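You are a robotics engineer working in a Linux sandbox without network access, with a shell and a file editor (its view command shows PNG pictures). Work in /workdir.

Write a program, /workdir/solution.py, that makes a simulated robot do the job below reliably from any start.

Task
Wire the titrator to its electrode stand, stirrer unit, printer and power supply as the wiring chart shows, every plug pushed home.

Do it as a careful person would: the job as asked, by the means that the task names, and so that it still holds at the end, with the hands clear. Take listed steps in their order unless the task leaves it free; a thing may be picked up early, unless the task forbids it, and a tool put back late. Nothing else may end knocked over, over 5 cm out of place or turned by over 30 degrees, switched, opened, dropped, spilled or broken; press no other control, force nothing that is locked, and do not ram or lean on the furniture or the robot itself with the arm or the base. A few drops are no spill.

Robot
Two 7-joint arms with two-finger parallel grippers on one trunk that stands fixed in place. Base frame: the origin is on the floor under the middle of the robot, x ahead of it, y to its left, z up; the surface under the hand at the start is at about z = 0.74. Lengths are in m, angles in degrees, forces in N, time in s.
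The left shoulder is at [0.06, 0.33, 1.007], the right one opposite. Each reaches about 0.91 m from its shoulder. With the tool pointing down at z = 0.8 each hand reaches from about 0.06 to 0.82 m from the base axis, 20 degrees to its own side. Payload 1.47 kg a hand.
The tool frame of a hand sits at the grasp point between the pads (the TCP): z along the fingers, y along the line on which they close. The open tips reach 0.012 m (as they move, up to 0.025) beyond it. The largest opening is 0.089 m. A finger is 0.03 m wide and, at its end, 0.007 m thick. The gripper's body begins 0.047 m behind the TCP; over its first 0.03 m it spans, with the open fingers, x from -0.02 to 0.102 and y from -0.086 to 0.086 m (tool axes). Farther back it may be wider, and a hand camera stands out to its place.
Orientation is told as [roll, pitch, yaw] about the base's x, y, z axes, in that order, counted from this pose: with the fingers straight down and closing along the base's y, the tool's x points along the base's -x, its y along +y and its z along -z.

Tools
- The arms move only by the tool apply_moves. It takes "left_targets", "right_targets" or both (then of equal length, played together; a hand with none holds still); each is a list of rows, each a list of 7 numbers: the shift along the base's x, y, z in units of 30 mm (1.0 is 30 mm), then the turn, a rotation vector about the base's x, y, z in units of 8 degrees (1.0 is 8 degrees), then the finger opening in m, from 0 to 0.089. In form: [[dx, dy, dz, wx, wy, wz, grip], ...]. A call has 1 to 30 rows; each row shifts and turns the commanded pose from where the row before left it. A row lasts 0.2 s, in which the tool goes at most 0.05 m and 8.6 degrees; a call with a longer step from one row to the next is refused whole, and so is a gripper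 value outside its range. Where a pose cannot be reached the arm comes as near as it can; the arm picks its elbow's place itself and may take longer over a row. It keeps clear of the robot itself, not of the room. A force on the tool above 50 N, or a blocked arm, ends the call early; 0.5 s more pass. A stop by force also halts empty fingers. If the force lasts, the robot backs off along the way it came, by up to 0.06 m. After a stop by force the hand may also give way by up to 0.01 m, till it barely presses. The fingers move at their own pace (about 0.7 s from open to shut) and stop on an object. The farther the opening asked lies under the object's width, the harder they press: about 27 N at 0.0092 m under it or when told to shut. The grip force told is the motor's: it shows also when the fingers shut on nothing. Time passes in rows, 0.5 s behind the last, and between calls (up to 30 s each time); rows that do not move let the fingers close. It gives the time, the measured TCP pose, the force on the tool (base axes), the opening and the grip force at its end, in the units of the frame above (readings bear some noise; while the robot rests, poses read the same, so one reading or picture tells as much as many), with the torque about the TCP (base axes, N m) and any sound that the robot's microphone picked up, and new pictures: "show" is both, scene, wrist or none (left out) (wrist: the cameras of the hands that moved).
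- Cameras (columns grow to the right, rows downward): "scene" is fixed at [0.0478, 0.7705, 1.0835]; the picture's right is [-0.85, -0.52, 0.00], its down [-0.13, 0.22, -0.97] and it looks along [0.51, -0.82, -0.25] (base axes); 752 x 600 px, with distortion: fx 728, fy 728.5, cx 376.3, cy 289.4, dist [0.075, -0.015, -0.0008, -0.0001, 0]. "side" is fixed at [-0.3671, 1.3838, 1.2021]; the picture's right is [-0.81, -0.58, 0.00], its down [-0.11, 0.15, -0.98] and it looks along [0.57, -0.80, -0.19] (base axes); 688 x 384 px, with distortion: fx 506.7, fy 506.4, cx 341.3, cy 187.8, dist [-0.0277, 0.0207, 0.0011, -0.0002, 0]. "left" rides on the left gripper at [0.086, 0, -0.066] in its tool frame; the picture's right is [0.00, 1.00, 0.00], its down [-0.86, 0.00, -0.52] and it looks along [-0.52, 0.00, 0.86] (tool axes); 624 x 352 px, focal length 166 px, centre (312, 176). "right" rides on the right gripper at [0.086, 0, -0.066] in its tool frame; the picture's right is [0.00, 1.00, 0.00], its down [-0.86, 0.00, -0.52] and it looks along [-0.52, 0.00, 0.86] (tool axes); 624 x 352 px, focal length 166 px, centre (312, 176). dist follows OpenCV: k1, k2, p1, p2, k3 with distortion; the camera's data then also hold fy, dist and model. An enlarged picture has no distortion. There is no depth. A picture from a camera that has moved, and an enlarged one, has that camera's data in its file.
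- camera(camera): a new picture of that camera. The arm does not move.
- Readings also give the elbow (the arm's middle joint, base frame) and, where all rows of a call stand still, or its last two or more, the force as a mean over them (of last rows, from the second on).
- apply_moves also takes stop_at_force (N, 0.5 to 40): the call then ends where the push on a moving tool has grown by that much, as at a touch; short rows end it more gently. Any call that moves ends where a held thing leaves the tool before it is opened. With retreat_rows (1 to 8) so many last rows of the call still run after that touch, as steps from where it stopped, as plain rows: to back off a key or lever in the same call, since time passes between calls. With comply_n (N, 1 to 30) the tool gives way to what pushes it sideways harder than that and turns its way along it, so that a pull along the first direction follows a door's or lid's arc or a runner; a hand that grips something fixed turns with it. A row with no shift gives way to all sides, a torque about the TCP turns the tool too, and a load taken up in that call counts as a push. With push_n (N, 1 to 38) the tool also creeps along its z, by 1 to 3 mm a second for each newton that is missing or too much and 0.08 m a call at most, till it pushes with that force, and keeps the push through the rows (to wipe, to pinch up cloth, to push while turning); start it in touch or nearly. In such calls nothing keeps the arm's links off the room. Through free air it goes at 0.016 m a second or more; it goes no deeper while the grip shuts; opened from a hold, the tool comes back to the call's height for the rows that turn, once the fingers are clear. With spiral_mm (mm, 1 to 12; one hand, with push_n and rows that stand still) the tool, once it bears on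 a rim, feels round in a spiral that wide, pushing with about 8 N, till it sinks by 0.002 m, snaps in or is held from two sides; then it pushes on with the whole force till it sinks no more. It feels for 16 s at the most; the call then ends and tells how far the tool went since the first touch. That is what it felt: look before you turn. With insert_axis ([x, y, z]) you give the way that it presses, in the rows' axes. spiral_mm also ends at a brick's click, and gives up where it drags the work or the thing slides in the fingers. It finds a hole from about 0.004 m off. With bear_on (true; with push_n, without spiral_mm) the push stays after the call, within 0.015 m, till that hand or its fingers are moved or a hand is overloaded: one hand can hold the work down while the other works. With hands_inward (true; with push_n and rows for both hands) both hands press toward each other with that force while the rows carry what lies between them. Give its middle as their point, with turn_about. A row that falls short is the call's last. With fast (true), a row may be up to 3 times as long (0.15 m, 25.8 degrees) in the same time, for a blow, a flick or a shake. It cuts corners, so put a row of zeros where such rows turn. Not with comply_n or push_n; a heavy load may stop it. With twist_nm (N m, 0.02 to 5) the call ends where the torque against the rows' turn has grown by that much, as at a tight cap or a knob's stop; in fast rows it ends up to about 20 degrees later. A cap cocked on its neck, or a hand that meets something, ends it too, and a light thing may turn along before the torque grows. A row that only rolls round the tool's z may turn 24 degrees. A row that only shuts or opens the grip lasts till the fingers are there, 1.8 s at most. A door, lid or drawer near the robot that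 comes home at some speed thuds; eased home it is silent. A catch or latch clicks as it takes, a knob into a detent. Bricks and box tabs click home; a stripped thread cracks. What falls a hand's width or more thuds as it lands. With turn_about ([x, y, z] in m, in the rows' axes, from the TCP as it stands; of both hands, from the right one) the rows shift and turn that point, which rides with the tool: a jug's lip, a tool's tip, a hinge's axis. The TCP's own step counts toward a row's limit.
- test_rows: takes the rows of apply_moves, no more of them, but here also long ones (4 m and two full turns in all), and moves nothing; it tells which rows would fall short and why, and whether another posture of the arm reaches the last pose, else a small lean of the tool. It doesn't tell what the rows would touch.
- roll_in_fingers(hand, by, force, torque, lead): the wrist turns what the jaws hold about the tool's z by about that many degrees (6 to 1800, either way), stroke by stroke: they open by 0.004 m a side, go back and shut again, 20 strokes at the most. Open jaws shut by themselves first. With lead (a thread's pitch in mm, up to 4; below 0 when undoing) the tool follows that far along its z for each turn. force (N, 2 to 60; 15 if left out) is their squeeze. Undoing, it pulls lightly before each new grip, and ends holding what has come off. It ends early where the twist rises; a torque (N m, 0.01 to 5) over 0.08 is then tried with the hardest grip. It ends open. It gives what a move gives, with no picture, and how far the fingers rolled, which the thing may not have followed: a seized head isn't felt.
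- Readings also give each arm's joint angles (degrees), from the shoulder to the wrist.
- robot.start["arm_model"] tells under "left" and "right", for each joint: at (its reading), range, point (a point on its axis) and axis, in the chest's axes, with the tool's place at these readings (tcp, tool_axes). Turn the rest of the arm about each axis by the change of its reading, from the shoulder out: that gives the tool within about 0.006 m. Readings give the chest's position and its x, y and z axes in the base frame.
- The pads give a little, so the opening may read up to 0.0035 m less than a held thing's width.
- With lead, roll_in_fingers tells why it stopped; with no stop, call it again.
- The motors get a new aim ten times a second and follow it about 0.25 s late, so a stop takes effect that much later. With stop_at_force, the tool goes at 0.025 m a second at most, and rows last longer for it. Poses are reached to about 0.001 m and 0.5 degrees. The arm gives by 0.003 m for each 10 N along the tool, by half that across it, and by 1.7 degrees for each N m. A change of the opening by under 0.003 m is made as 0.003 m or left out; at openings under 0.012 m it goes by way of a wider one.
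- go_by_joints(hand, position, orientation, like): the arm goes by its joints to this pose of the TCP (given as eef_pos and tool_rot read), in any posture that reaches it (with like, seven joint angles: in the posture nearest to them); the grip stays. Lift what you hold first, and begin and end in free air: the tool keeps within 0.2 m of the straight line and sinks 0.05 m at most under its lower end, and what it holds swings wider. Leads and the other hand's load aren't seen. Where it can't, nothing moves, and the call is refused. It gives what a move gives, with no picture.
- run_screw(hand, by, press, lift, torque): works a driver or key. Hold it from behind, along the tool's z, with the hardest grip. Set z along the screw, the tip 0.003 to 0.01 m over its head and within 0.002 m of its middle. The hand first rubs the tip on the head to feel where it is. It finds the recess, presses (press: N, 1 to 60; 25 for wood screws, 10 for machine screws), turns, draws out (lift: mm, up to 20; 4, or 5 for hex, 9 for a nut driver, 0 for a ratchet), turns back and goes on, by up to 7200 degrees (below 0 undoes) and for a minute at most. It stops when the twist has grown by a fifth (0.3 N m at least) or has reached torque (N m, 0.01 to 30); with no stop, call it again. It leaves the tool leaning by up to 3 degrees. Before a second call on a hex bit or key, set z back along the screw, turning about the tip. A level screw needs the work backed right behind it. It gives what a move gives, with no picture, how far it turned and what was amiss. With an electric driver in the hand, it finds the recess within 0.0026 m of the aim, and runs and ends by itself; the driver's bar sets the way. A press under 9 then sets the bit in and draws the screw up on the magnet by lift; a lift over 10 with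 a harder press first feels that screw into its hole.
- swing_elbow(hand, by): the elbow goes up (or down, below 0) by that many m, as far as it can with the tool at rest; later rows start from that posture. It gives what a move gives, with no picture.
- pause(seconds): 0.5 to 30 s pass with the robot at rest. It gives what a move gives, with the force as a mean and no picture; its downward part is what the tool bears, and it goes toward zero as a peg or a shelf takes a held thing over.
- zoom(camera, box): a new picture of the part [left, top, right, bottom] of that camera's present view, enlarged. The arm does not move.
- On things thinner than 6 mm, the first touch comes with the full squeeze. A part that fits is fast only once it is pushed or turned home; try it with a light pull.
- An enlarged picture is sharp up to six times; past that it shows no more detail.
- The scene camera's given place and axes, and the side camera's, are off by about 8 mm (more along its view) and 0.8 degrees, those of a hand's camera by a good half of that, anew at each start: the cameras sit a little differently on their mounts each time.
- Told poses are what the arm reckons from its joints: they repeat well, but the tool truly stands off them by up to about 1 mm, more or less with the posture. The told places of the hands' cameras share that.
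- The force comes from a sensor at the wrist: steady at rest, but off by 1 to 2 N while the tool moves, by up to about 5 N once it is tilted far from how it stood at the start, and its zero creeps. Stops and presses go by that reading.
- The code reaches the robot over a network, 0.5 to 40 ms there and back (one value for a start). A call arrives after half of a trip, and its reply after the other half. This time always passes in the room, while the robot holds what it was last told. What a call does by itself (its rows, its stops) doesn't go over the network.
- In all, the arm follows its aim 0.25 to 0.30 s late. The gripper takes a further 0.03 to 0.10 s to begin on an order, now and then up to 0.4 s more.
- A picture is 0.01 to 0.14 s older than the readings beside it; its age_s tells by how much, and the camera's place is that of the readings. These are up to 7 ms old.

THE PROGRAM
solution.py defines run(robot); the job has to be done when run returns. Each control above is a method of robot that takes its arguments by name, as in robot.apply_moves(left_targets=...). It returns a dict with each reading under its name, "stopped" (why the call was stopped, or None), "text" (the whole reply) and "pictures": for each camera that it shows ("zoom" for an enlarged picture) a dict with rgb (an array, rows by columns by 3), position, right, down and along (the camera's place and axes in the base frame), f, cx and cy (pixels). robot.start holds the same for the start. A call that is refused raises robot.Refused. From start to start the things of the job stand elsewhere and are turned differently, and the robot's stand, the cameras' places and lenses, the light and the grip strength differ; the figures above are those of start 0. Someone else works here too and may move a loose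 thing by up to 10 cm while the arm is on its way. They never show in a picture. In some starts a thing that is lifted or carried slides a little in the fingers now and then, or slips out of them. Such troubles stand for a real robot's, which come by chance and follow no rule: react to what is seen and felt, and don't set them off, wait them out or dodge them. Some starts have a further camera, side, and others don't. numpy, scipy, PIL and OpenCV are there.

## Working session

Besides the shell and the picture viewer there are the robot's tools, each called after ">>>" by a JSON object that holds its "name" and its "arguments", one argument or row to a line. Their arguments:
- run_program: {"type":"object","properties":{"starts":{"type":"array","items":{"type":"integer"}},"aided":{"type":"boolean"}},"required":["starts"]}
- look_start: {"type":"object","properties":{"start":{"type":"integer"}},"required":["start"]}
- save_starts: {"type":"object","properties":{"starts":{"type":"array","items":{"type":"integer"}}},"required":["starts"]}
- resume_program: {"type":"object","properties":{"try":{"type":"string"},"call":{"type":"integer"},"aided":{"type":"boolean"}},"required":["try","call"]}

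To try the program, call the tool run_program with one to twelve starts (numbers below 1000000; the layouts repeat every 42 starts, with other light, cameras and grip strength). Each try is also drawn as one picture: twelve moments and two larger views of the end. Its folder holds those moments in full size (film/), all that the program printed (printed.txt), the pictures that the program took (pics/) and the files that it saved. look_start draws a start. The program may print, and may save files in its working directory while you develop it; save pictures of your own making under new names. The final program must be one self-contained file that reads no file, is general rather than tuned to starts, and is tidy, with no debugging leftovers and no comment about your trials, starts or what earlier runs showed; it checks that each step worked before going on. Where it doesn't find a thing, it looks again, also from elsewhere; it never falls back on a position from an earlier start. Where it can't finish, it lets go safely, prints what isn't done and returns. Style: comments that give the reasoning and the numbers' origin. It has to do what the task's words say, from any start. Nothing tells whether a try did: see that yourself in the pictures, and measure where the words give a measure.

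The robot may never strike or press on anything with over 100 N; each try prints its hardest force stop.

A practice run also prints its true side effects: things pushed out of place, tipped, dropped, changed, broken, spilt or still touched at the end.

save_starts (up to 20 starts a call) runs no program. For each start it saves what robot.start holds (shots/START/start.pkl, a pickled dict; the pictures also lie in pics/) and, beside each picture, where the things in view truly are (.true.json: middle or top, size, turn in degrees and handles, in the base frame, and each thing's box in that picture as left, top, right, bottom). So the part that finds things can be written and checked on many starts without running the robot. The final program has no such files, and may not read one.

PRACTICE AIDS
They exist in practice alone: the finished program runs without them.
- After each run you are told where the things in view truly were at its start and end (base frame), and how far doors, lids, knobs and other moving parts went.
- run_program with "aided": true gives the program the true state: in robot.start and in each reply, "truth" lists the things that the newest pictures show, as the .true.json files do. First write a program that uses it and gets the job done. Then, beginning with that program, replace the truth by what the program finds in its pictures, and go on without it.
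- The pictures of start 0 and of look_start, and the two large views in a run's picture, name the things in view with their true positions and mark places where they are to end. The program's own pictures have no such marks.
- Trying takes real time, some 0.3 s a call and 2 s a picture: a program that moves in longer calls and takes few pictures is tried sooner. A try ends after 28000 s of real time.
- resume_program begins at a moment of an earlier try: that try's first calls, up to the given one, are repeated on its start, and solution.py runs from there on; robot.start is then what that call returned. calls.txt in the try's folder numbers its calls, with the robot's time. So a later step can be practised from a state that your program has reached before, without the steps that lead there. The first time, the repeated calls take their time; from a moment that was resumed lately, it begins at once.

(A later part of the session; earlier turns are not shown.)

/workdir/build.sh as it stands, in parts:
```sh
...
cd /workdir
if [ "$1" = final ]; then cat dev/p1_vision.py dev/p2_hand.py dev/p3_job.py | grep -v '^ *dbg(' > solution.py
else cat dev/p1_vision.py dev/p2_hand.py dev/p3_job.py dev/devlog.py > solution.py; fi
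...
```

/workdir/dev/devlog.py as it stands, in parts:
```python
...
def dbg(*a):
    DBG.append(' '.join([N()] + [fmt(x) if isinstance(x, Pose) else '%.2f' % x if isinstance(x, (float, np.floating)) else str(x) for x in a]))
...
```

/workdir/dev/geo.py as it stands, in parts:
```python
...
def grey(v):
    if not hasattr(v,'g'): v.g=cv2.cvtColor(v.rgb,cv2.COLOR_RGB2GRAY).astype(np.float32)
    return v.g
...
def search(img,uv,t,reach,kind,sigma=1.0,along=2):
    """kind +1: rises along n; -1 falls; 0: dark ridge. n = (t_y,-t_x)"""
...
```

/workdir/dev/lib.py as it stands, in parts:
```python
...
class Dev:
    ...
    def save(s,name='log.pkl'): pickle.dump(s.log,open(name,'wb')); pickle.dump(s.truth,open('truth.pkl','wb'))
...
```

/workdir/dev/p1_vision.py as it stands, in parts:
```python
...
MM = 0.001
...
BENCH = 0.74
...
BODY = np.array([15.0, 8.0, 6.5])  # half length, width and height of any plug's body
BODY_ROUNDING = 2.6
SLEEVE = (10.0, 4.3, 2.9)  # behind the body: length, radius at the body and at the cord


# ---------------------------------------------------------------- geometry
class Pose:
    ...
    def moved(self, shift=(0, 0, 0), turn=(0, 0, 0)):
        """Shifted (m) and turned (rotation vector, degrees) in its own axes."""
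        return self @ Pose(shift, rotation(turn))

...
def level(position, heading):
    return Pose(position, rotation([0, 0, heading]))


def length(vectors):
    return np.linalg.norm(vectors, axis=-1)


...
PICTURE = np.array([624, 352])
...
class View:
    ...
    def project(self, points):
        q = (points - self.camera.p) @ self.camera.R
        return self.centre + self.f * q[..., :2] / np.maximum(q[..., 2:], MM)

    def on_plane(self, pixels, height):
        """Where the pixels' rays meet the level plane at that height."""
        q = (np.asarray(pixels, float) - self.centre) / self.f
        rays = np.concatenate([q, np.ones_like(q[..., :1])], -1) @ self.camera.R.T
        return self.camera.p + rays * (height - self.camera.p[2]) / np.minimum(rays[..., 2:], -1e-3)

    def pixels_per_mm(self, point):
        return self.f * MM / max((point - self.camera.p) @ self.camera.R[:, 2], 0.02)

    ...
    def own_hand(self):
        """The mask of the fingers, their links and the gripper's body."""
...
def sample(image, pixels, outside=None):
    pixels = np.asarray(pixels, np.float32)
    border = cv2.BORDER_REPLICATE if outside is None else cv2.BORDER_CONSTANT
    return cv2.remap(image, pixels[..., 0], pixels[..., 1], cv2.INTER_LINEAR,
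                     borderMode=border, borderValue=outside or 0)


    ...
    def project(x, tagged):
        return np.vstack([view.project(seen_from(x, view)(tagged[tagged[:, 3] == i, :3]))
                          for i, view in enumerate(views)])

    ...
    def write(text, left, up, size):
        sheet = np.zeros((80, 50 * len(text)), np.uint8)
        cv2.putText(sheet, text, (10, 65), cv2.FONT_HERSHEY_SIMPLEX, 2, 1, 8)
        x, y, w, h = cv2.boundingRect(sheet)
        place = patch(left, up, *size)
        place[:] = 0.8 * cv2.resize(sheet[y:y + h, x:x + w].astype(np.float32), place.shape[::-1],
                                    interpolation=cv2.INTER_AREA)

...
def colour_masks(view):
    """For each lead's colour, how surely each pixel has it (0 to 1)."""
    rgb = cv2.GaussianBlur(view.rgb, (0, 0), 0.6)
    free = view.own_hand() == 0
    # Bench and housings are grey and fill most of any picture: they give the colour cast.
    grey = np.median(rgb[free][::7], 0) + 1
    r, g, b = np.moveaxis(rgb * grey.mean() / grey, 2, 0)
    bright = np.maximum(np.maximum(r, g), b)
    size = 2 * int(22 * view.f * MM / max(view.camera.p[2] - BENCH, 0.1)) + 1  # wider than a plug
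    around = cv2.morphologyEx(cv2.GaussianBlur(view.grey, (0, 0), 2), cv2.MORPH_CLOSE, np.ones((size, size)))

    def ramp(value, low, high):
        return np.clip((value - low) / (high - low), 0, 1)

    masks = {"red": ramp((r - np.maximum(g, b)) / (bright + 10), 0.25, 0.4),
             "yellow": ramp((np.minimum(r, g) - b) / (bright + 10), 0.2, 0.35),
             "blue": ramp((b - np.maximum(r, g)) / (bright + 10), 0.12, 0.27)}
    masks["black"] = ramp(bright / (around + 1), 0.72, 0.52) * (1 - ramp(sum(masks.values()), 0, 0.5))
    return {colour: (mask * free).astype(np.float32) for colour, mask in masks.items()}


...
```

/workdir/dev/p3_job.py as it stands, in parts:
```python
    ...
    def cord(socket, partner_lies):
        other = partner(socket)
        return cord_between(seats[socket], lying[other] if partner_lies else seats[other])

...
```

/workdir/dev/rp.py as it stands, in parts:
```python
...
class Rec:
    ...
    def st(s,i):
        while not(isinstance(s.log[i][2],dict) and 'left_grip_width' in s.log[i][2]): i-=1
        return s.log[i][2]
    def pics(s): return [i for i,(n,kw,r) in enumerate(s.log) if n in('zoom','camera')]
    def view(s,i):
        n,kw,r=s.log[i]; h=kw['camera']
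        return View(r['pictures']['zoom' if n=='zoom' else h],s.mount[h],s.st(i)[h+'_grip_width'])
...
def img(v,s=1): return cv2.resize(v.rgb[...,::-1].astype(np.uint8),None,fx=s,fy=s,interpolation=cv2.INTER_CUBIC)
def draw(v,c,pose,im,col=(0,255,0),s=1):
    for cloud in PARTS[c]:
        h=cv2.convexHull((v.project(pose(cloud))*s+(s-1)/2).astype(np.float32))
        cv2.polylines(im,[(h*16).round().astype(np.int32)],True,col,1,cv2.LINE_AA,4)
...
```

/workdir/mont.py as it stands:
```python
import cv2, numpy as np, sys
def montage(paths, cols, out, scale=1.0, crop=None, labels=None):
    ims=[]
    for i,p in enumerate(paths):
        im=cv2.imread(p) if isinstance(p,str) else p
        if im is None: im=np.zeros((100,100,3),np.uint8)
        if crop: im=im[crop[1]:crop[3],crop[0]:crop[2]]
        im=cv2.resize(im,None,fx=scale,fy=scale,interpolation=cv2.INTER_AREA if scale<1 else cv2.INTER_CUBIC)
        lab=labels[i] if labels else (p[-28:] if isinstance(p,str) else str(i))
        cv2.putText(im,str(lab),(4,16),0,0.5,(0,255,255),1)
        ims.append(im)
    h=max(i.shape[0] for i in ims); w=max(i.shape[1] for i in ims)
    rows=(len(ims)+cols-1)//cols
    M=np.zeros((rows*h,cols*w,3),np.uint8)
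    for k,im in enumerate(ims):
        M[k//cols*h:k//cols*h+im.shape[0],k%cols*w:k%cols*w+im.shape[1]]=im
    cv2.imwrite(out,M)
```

View /workdir/v/lay.png

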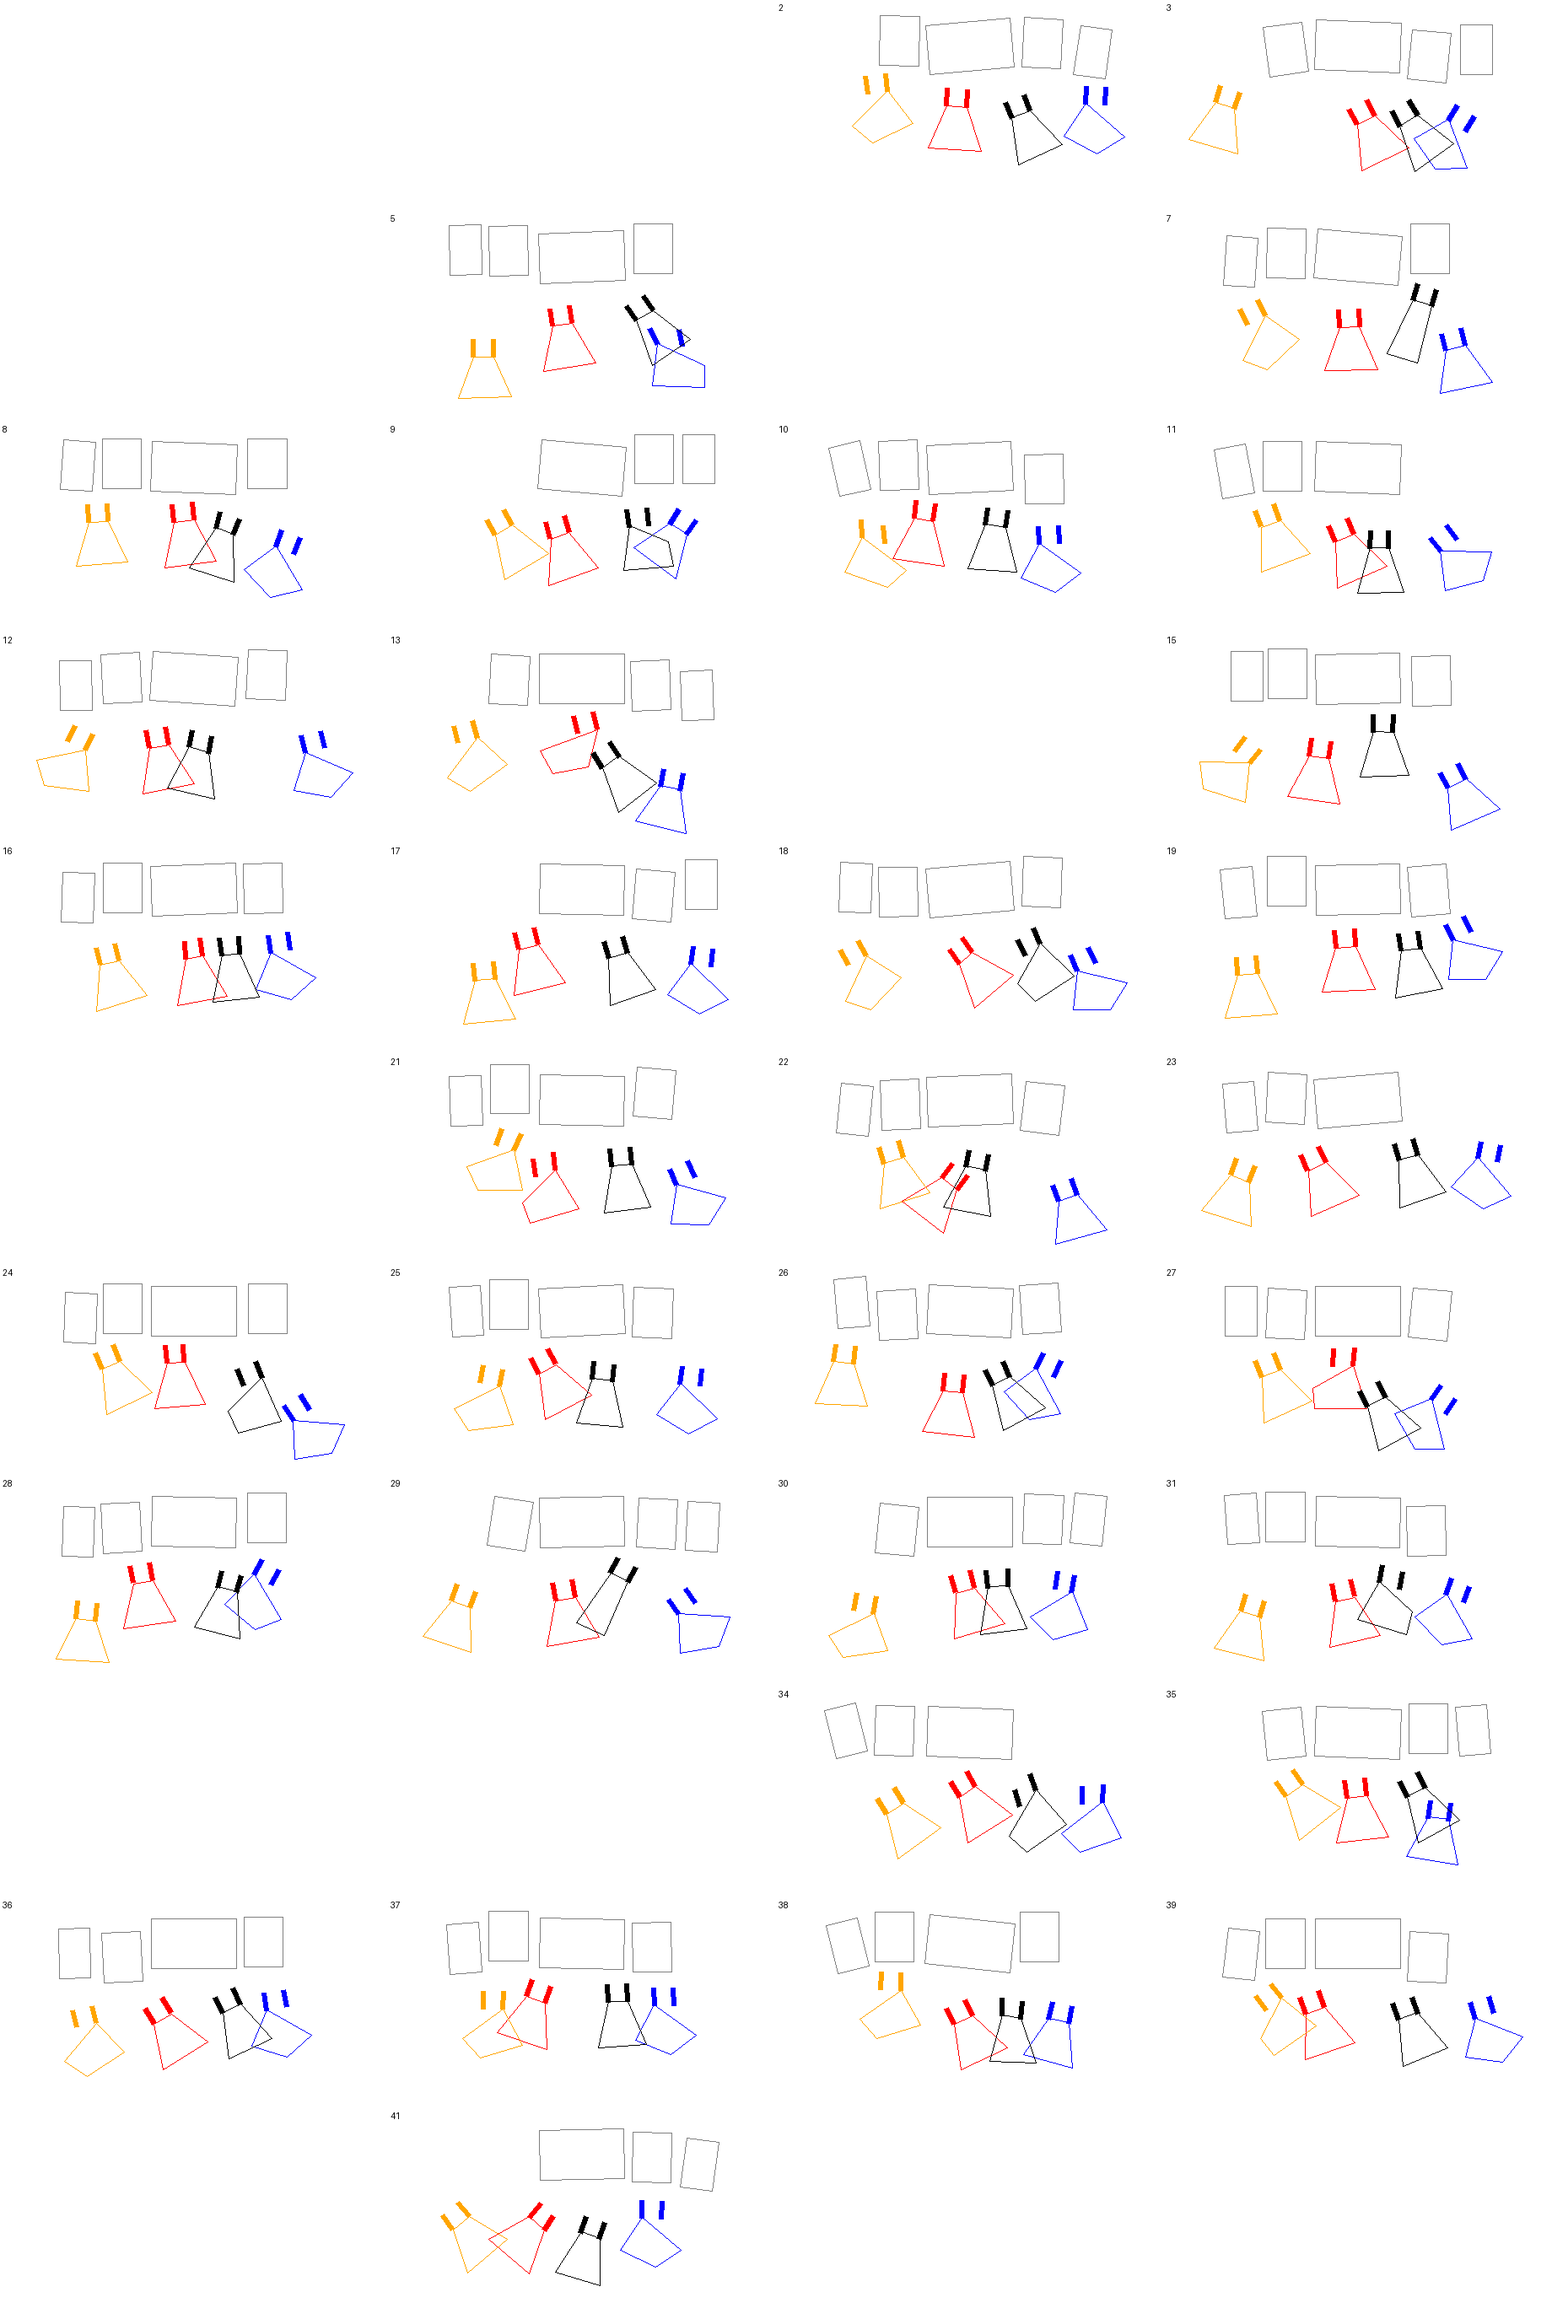

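```bash
cd /workdir
python3 - <<'E'
import re
s=open('dev/p1_vision.py').read()
a=s.index('    size = 2 * int(22 * view.f'); b=s.index('    def ramp(')
s=s[:a]+'''    scale = view.pixels_per_mm(view.on_plane(PICTURE / 2, BENCH))

    def brightness(across):
        """A pixel's brightness as a share of the bench's beside it, across dark things of that width (mm)."""
        size = 2 * int(across * min(scale, 6) / 2) + 3
        around = cv2.morphologyEx(cv2.GaussianBlur(bright, (0, 0), 1.2), cv2.MORPH_CLOSE, np.ones((size, size)))
        return bright / np.clip(around, 1, 1.1 * grey.mean())

'''+s[b:]
s=s.replace('''    masks["black"] = ramp(bright / (around + 1), 0.72, 0.52) * (1 - ramp(sum(masks.values()), 0, 0.5))
''','''    # Shadows are nearly as dark as the black lead, but not as narrow as its cord.
    dark = np.maximum(ramp(brightness(40), 0.62, 0.5), ramp(brightness(7), 0.82, 0.68))
    masks["black"] = dark * (1 - ramp(cv2.dilate(sum(masks.values()), np.ones((3, 3))), 0, 0.5))
''')
s+='''

def trace_cord(view, colour, masks, plug, steps):
    """Follows a lying plug's cord in steps of CORD_STEP, under other leads too; gives its points."""
    image = masks[colour] + 0.4 * sum(mask for other, mask in masks.items() if other != colour)
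    points, heading = [plug([-(BODY[0] + SLEEVE[0]) * MM, 0, 0])], plug.heading + 180
    bends = np.arange(-40, 41, 4)
    for _ in range(steps):
        angles = np.radians(heading + bends)
        ways = np.c_[np.cos(angles), np.sin(angles), 0 * angles]
        ahead = points[-1] + ways[:, None] * np.linspace(0.3, 1.5, 9)[:, None] * CORD_STEP
        scores = sample(image, view.project(ahead), outside=0).clip(0, 1).mean(1)
        # The cord is stiff: where it crosses itself it goes straight on.
        best = np.argmax(gaussian_filter1d(scores, 1.5) - 0.1 * (bends / 40) ** 2)
        if scores[best] < 0.25:
            break
        points.append(points[-1] + CORD_STEP * ways[best])
        heading += bends[best]
    return np.array(points)
'''
s=s.replace('''SLEEVE = (10.0, 4.3, 2.9)  # behind the body: length, radius at the body and at the cord
''','''SLEEVE = (10.0, 4.3, 2.9)  # behind the body: length, radius at the body and at the cord
CORD_STEP = 0.01  # m between the points by which a cord is followed
''')
open('dev/p1_vision.py','w').write(s)
E
cat > dev/t13.py <<'E'
from rp import *
ims=[]
for run,idx in (('009_start10',(31,34)),('009_start0',(20,65,106,109,112,178)),('009_start9',(98,))):
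    R=Rec(run)
    for i in idx:
        v=R.view(i); m=colour_masks(v)['black']; ims.append(cv2.cvtColor((m*255).astype(np.uint8),cv2.COLOR_GRAY2BGR)//2+img(v)//2)
montage(ims,3,'v/m1.png',.8)
E
rm -f v/m1.png; python3 dev/t13.py
```

```text
(no output)
```

View /workdir/v/m1.png

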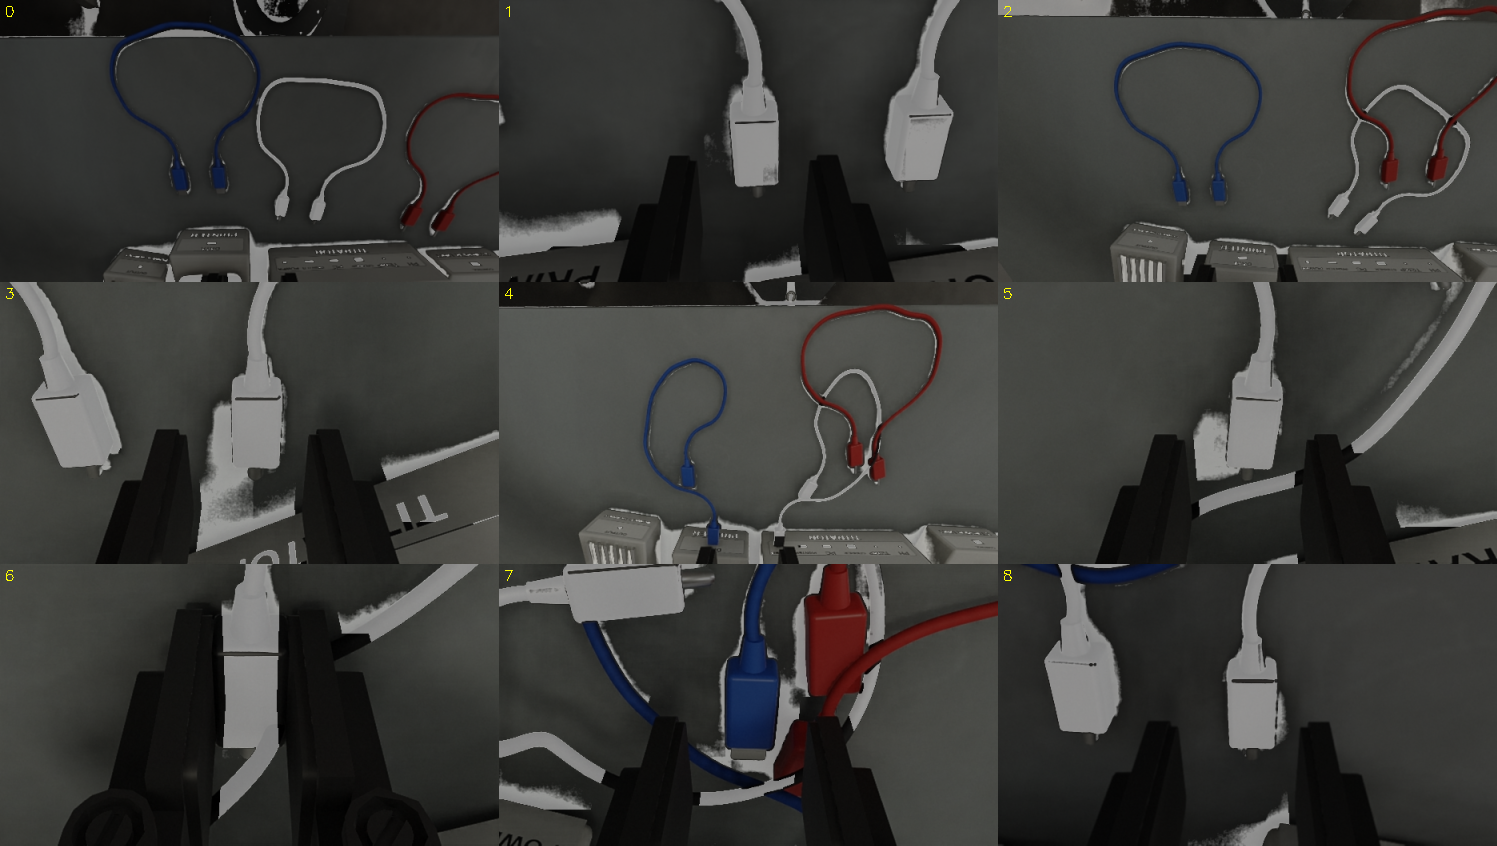

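```bash
cd /workdir && cat > dev/t13.py <<'E'
from rp import *
def px(v,x,y,r=2): return v.rgb[y-r:y+r+1,x-r:x+r+1].reshape(-1,3).mean(0)
for run,i,pts in (('009_start10',34,{'plug':(320,190),'cord':(318,60),'shadow':(280,180),'cshadow':(287,170),'bench':(150,100),'finger':(205,260)}),
   ('009_start0',109,{'plug':(320,190),'cord':(336,50),'high':(520,130),'shadow':(270,200),'bench':(150,100),'finger':(195,260)}),
   ('009_start0',178,{'plug':(160,30),'cord':(60,222),'shadow':(275,210),'sh2':(355,200),'bench':(60,120),'finger':(195,260)}),
   ('009_start9',98,{'plug':(318,190),'cord':(318,60),'shadow':(353,190),'bench':(450,100),'finger':(195,260)})):
    v=Rec(run).view(i); g=np.median(v.rgb[v.own_hand()==0],0)
    print(run,i,g,{k:(px(v,*p)/g).round(2).tolist() for k,p in pts.items()})
for run,i in (('009_start10',31),('009_start0',20),('009_start9',20),('009_start14',20)):
    v=Rec(run).view(i); g=np.median(v.rgb[v.own_hand()==0],0); m=colour_masks(v)['black'][60:270]>.9
    r=(cv2.GaussianBlur(v.rgb,(0,0),.6)/g).max(2)[60:270][m]; print(run,g,np.percentile(r,[5,20,35,50,70,90]))
E
python3 dev/t13.py; grep -c . runs/009_start9/calls.txt; tail -1 runs/009_start9/calls.txt; tail -1 runs/009_start9/printed.txt
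```

```text
009_start10 34 [87. 89. 86.] {'plug': [0.44999998807907104, 0.4300000071525574, 0.4300000071525574], 'cord': [0.25, 0.23999999463558197, 0.23999999463558197], 'shadow': [0.6499999761581421, 0.6499999761581421, 0.6399999856948853], 'cshadow': [0.6100000143051147, 0.6100000143051147, 0.6100000143051147], 'bench': [1.2300000190734863, 1.2300000190734863, 1.2300000190734863], 'finger': [0.23999999463558197, 0.23000000417232513, 0.2199999988079071]}
009_start0 109 [122. 124. 116.] {'plug': [0.3199999928474426, 0.3100000023841858, 0.3100000023841858], 'cord': [0.23999999463558197, 0.23999999463558197, 0.23999999463558197], 'high': [0.25999999046325684, 0.25, 0.25999999046325684], 'shadow': [0.47999998927116394, 0.47999998927116394, 0.4699999988079071], 'bench': [1.090000033378601, 1.100000023841858, 1.090000033378601], 'finger': [0.25, 0.23999999463558197, 0.23000000417232513]}
009_start0 178 [93. 86. 87.] {'plug': [0.30000001192092896, 0.3199999928474426, 0.30000001192092896], 'cord': [0.23999999463558197, 0.25, 0.23999999463558197], 'shadow': [0.6899999976158142, 0.7599999904632568, 0.6899999976158142], 'sh2': [0.18000000715255737, 0.1599999964237213, 0.1599999964237213], 'bench': [1.2200000286102295, 1.340000033378601, 1.2400000095367432], 'finger': [0.25, 0.25999999046325684, 0.23999999463558197]}
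009_start9 98 [81. 82. 80.] {'plug': [0.4699999988079071, 0.44999998807907104, 0.4399999976158142], 'cord': [0.4099999964237213, 0.38999998569488525, 0.4000000059604645], 'shadow': [0.5699999928474426, 0.5600000023841858, 0.550000011920929], 'bench': [1.4299999475479126, 1.409999966621399, 1.3899999856948853], 'finger': [0.25999999046325684, 0.25, 0.25]}
009_start10 [90. 91. 88.] [0.18 0.22 0.25 0.31 0.37 0.5 ]
009_start0 [130. 132. 125.] [0.15 0.22 0.27 0.33 0.41 0.53]
009_start9 [114. 114. 110.] [0.24 0.29 0.33 0.36 0.43 0.52]
009_start14 [168. 168. 162.] [0.23 0.3  0.33 0.37 0.43 0.51]
324
324 526.8 s apply_moves
calls 325 real 843
```

```bash
cd /workdir && python3 - <<'E'
s=open('dev/p1_vision.py').read()
a=s.index('    scale = view.pixels_per_mm(view.on_plane(PICTURE'); b=s.index('    def ramp(')
s=s[:a]+'''    size = 2 * int(20 * min(view.pixels_per_mm(view.on_plane(PICTURE / 2, BENCH)), 6)) + 1  # wider than a plug
    around = cv2.morphologyEx(cv2.GaussianBlur(bright, (0, 0), 2), cv2.MORPH_CLOSE, np.ones((size, size)))

'''+s[b:]
a=s.index('    # Shadows are nearly'); b=s.index('    return {colour: (mask * free)')
s=s[:a]+'''    # The black lead has 0.25 to 0.45 of the bench's brightness around it, deep shadow 0.5 and more.
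    dark = ramp(bright / np.clip(around, 1, 1.1 * grey.mean()), 0.58, 0.46)
    masks["black"] = dark * (1 - ramp(cv2.dilate(sum(masks.values()), np.ones((3, 3))), 0, 0.5))
'''+s[b:]
open('dev/p1_vision.py','w').write(s)
E
cat > dev/t14.py <<'E'
from rp import *
import re
def dragged(cord,seat):
    cord=cord.copy(); start=cord[0].copy()
    way=np.vstack([np.linspace(start,seat([-.07,0,0]),20),np.linspace(seat([-.07,0,0]),seat([-.045,0,0]),4)])
    for head in way:
        cord[0]=head
        for i in range(1,len(cord)):
            d=cord[i,:2]-cord[i-1,:2]; n=length(d)
            if n>CORD_STEP: cord[i,:2]=cord[i-1,:2]+d*CORD_STEP/n
    return cord
ims=[];lab=[]
for run,pairs in (('009_start0',((26,62),(62,106))),('009_start9',((23,58),(58,92),(95,134),(134,166),(169,202),(205,241))),('009_start14',((23,56),(96,131),(134,165),(165,197),(197,229)))):
    R=Rec(run); L=open(R.run+'/dbg.txt').read()
    for a,b in pairs:
        m=re.search(r"\[%d\] CONNECT \w+ Socket\(colour='(\w+)'.*\) \[(.*?)\]\[(.*?)\]"%a,L)
        c=m[1]; plug=level(np.array(m[2].split(),float)*MM,float(m[3].split()[2]))
        va,vb=R.view(a),R.view(b); cord=trace_cord(va,c,colour_masks(va),plug,30)
        k=int([x for x in re.findall(r"\[(\d+)\] touch",L) if int(x)>a][0]); st=R.st(k); h='left' if c in('red','yellow') else 'right'
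        seat=level([*st[h+'_eef_pos'][:2],.7465],st[h+'_tool_rot'][2]).moved([.018,0,0])
        im=img(vb)
        for cur,col in((cord,(0,255,0)),(dragged(cord,seat),(255,0,255))):
            cv2.polylines(im,[vb.project(cur).round().astype(np.int32)],False,col,1,cv2.LINE_AA)
        draw(vb,c,plug,im); ims.append(im); lab.append(run[9:]+':%d'%b)
montage(ims,3,'v/m1.png',.85,labels=lab)
E
rm -f v/m1.png; python3 dev/t14.py
```

```text
(no output)
```

View /workdir/v/m1.png

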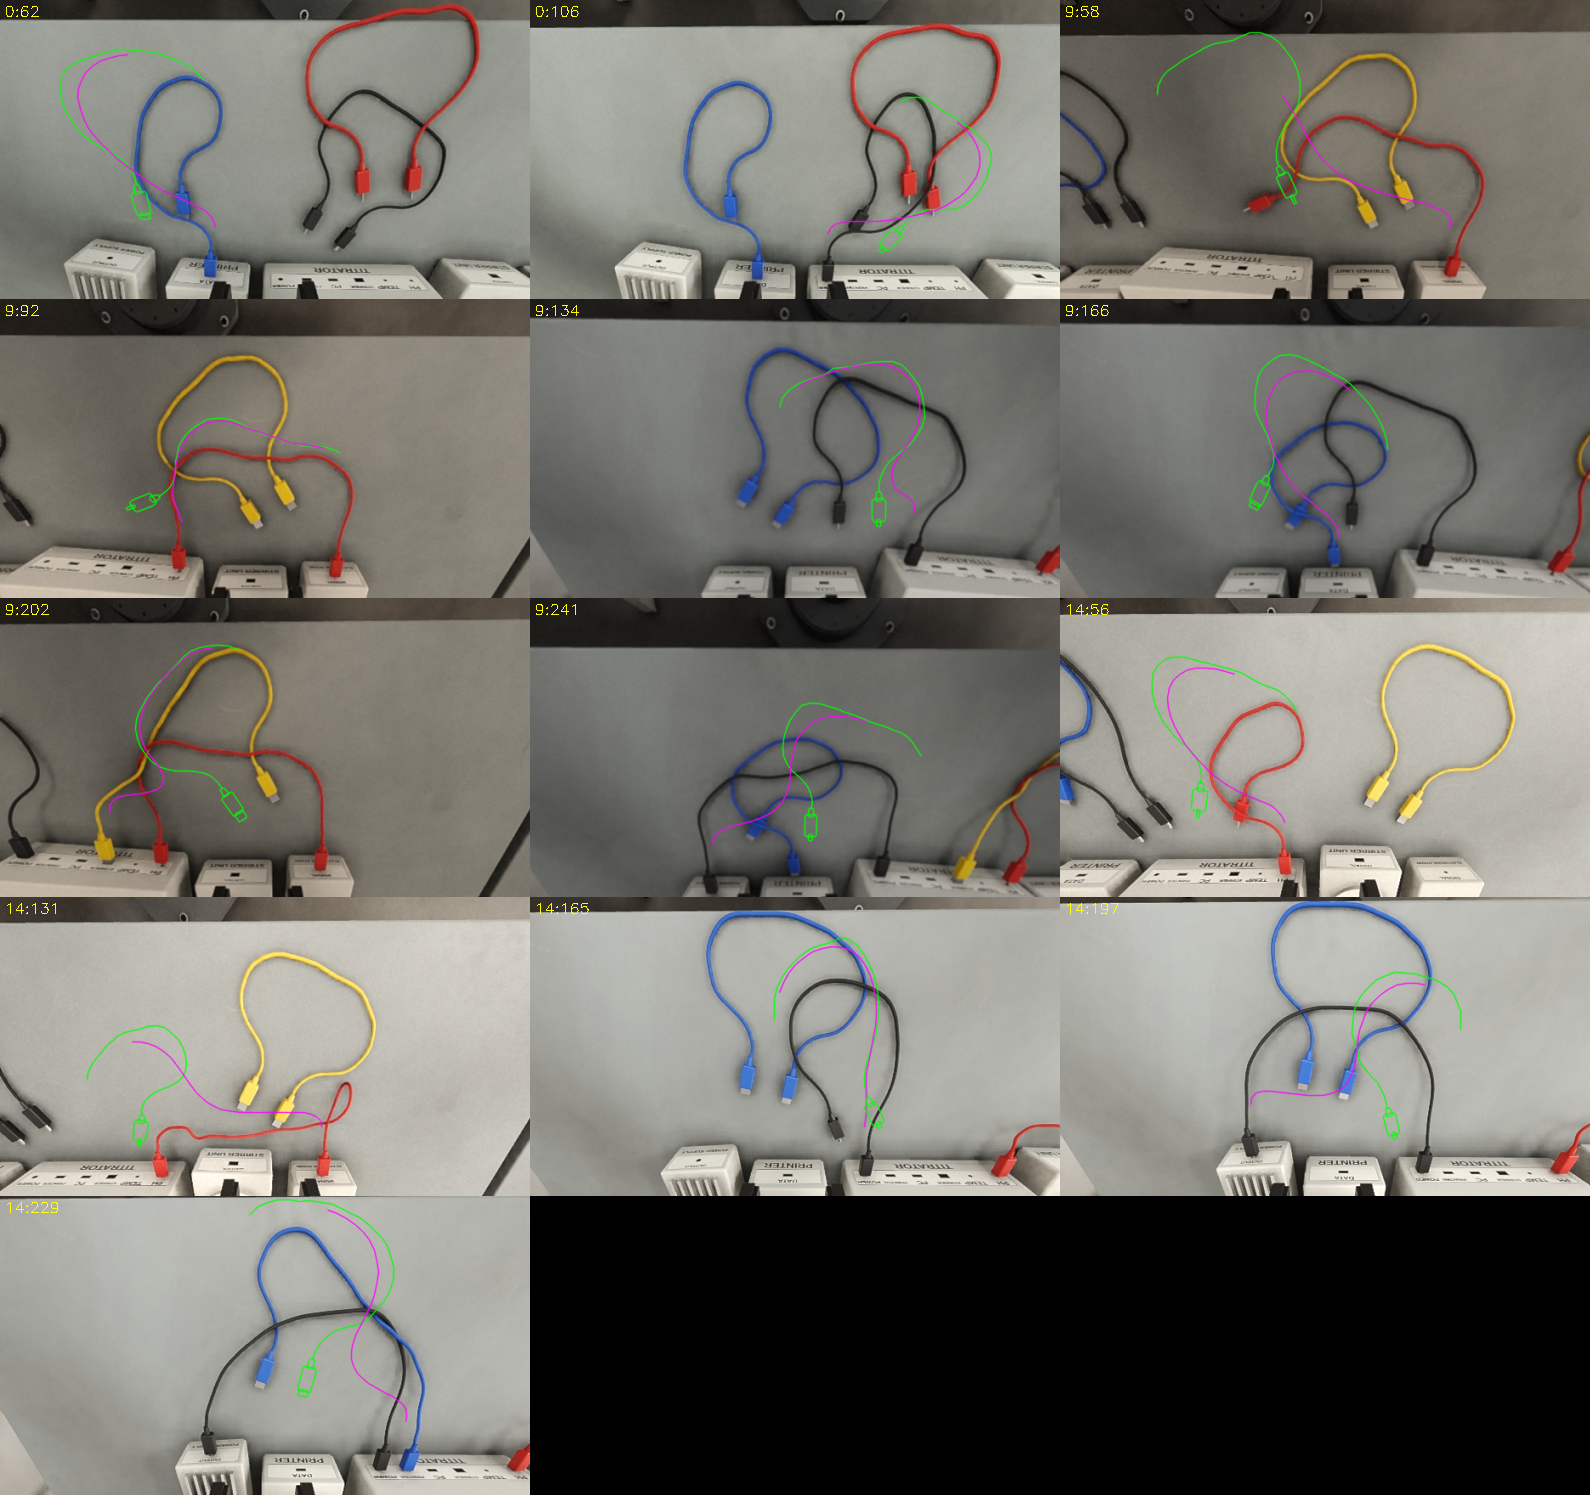

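```bash
cd /workdir && cat dev/lib.py | head -30; cat > /tmp/probe.py <<'E'
import numpy as np
from scipy.spatial.transform import Rotation
def run(robot):
    for side,sg in (('left',1),('right',-1)):
        p=np.array(robot.start[side+'_eef_pos'])
        for x,y in ((0.55,0.0),(0.55,0.35),(0.4,0.1),(0.6,-0.15)):
            out=[]
            for yaw in (-180,-135,-105,-90,-75,-60,60,75,90,105,135,180):
                d=(np.array([x,y*sg,0.85])-p)/0.03
                rows=[[*map(float,d),0,0,0,.03],[0,0,0,0,0,yaw/8,.03],[0,0,-2.7,0,0,0,.03]]
                r=robot.test_rows(**{side+'_targets':rows})
                if (x,y,yaw) in((0.55,0.0,-135),(0.55,0.0,60),(0.55,0.0,135)) and side=='left': print(list(r.keys())[:8],r['text'][:420])
                t=r['text']; out.append('%d:%s'%(yaw,'ok' if 'short' not in t else 'alt' if 'posture' in t else 'NO'))
            print(side,x,y,' '.join(out))
E
cp /tmp/probe.py solution.py; python3 -c "
from PIL import Image
Image.open('start0/pics/000_side.png').save('v/m1.png')"
```

```text
import numpy as np, pickle, cv2
from scipy.spatial.transform import Rotation as Rot
np.set_printoptions(precision=4,suppress=True,linewidth=200)
R0=np.diag([-1.,1,-1])
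def Rof(rpy): return Rot.from_euler('xyz',rpy,degrees=True).as_matrix()@R0
def rpy_of(R): return Rot.from_matrix(R@R0).as_euler('xyz',degrees=True)
class Dev:
    def __init__(s,robot):
        s.r=robot; s.st=robot.start; s.grip={h:s.st[h+'_grip_width'] for h in('left','right')}; s.log=[]; s.n=0; s.quiet=False; s.truth={}; s.note(s.st)
    def pos(s,h): return np.array(s.st[h+'_eef_pos'])
    def rot(s,h): return Rof(s.st[h+'_tool_rot'])
    def rep(s,h,tag=''):
        st=s.st
        extra=[l for l in st['text'].split('\n') if not l.startswith(('left_','right_','chest','time','left joints','right joints','stopped'))]
        if s.quiet and not extra and not st['stopped']: return
        print(s.n,tag,h,st[h+'_eef_pos'],st[h+'_tool_rot'],'F',st[h+'_force'],'T',st[h+'_ft_torque'],'w',st[h+'_grip_width'],st[h+'_gripper_force'],(st['stopped'] or '')[:90],extra)
    def call(s,h,rows,tag='',**kw):
        s.st=s.r.apply_moves(**{h+'_targets':[list(map(float,r)) for r in rows]},**kw); s.n+=1; s.rep(h,tag); s.keep(s.st,h,tag); return s.st
    def note(s,r):
        for t in r.get('truth') or []:
            if 'plug' in t['name']:
                l=[o for o in s.truth.get(t['name'],[]) if np.linalg.norm(np.array(o['centre'])-t['centre'])>0.015]; s.truth[t['name']]=(l+[t])[-2:]
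            else: s.truth[t['name']]=t
    def keep(s,r,h,tag):
        s.note(r)
        for c,p in r.get('pictures',{}).items():
            s.log.append(dict(n=s.n,tag=tag,cam=c,hand=h,pic=p,truth=r.get('truth'),st={k:v for k,v in s.st.items() if k not in('pictures','arm_model')}))
    def go(s,h,p,rpy=None,grip=None,step=0.04,tag='',**kw):
        if grip is not None: s.grip[h]=grip
        Ra=s.rot(h); Rb=Ra if rpy is None else (Rof(rpy) if np.ndim(rpy)==1 else rpy)
```

View /workdir/start0/pics/000_side.png

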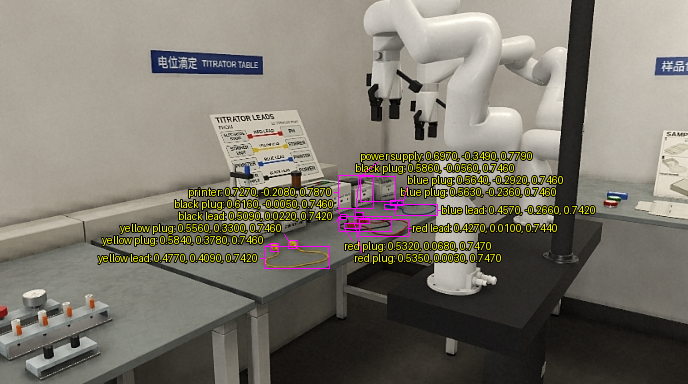

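>>> {"name": "run_program", "arguments": {
  "starts": [0],
  "aided": true
}}

```text
start 0: the program ran to its end; ended at 2 s after 96 calls; force stops 0; side effects: none; picture: runs/010_start0/film.png
truly, at the start (base frame, m): red lead middle [0.427, 0.01, 0.744]; red plug middle [0.532, 0.068, 0.747], turned -74.0 degrees; red plug middle [0.535, 0.003, 0.747], turned -76.0 degrees; yellow lead middle [0.477, 0.409, 0.742]; yellow plug middle [0.584, 0.378, 0.746], turned -121.0 degrees; yellow plug middle [0.556, 0.33, 0.746], turned -121.0 degrees; blue lead middle [0.457, -0.266, 0.742]; blue plug middle [0.563, -0.236, 0.746], turned -89.0 degrees; blue plug middle [0.564, -0.292, 0.746], turned -89.0 degrees; black lead middle [0.509, 0.022, 0.742]; black plug middle [0.616, -0.005, 0.746], turned -120.0 degrees; black plug middle [0.586, -0.056, 0.746], turned -114.0 degrees; printer middle [0.727, -0.208, 0.787], turned -96.0 degrees; power supply middle [0.697, -0.349, 0.779], turned -101.0 degrees
truly, at the end (base frame, m): red lead middle [0.427, 0.01, 0.744]; red plug middle [0.532, 0.068, 0.747], turned -74.0 degrees; red plug middle [0.535, 0.003, 0.747], turned -76.0 degrees; yellow lead middle [0.477, 0.409, 0.742]; yellow plug middle [0.584, 0.378, 0.746], turned -121.0 degrees; yellow plug middle [0.556, 0.33, 0.746], turned -121.0 degrees; blue lead middle [0.457, -0.266, 0.742]; blue plug middle [0.563, -0.236, 0.746], turned -89.0 degrees; blue plug middle [0.564, -0.292, 0.746], turned -89.0 degrees; black lead middle [0.509, 0.022, 0.742]; black plug middle [0.616, -0.005, 0.746], turned -120.0 degrees; black plug middle [0.586, -0.056, 0.746], turned -114.0 degrees; printer middle [0.727, -0.208, 0.787], turned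 -96.0 degrees; power supply middle [0.697, -0.349, 0.779], turned -101.0 degrees
['stopped', 'text', 'left hand would fall short', 'truth', 'pictures'] left hand would fall short: row 2, 3 (row 2: joint 7 at its end (1 is at the shoulder); short by 0.0 m and 67.0 degrees; another posture of the arm reaches the last pose)
['stopped', 'text', 'every row is in reach', 'truth', 'pictures'] every row is in reach
['stopped', 'text', 'every row is in reach', 'truth', 'pictures'] every row is in reach
left 0.55 0.0 -180:alt -135:alt -105:alt -90:alt -75:alt -60:ok 60:ok 75:ok 90:ok 105:ok 135:ok 180:ok
left 0.55 0.35 -180:alt -135:alt -105:alt -90:alt -75:alt -60:alt 60:ok 75:ok 90:ok 105:ok 135:ok 180:ok
left 0.4 0.1 -180:alt -135:alt -105:alt -90:alt -75:ok -60:ok 60:ok 75:ok 90:ok 105:ok 135:ok 180:ok
left 0.6 -0.15 -180:alt -135:alt -105:alt -90:alt -75:alt -60:alt 60:alt 75:alt 90:alt 105:alt 135:alt 180:alt
right 0.55 0.0 -180:ok -135:ok -105:ok -90:ok -75:ok -60:ok 60:ok 75:alt 90:alt 105:alt 135:alt 180:alt
right 0.55 0.35 -180:ok -135:ok -105:ok -90:ok -75:ok -60:ok 60:alt 75:alt 90:alt 105:alt 135:alt 180:alt
right 0.4 0.1 -180:ok -135:ok -105:ok -90:ok -75:ok -60:ok 60:ok 75:ok 90:alt 105:alt 135:alt 180:alt
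right 0.6 -0.15 -180:alt -135:alt -105:alt -90:alt -75:alt -60:alt 60:alt 75:alt 90:alt 105:alt 135:alt 180:alt
```

```bash
cd /workdir && rm -f v/m1.png; cat > dev/t15.py <<'E'
from rp import *
ims=[];lab=[]
for run,idx in (('009_start9',(249,250,252,253,308,178)),('009_start14',(206,208)),('009_start0',(83,))):
    R=Rec(run)
    for i in idx:
        if i in R.pics(): ims.append(img(R.view(i))); lab.append(run[9:]+':%d'%i)
montage(ims,3,'v/m1.png',.85,labels=lab)
E
python3 dev/t15.py
```

```text
(no output)
```

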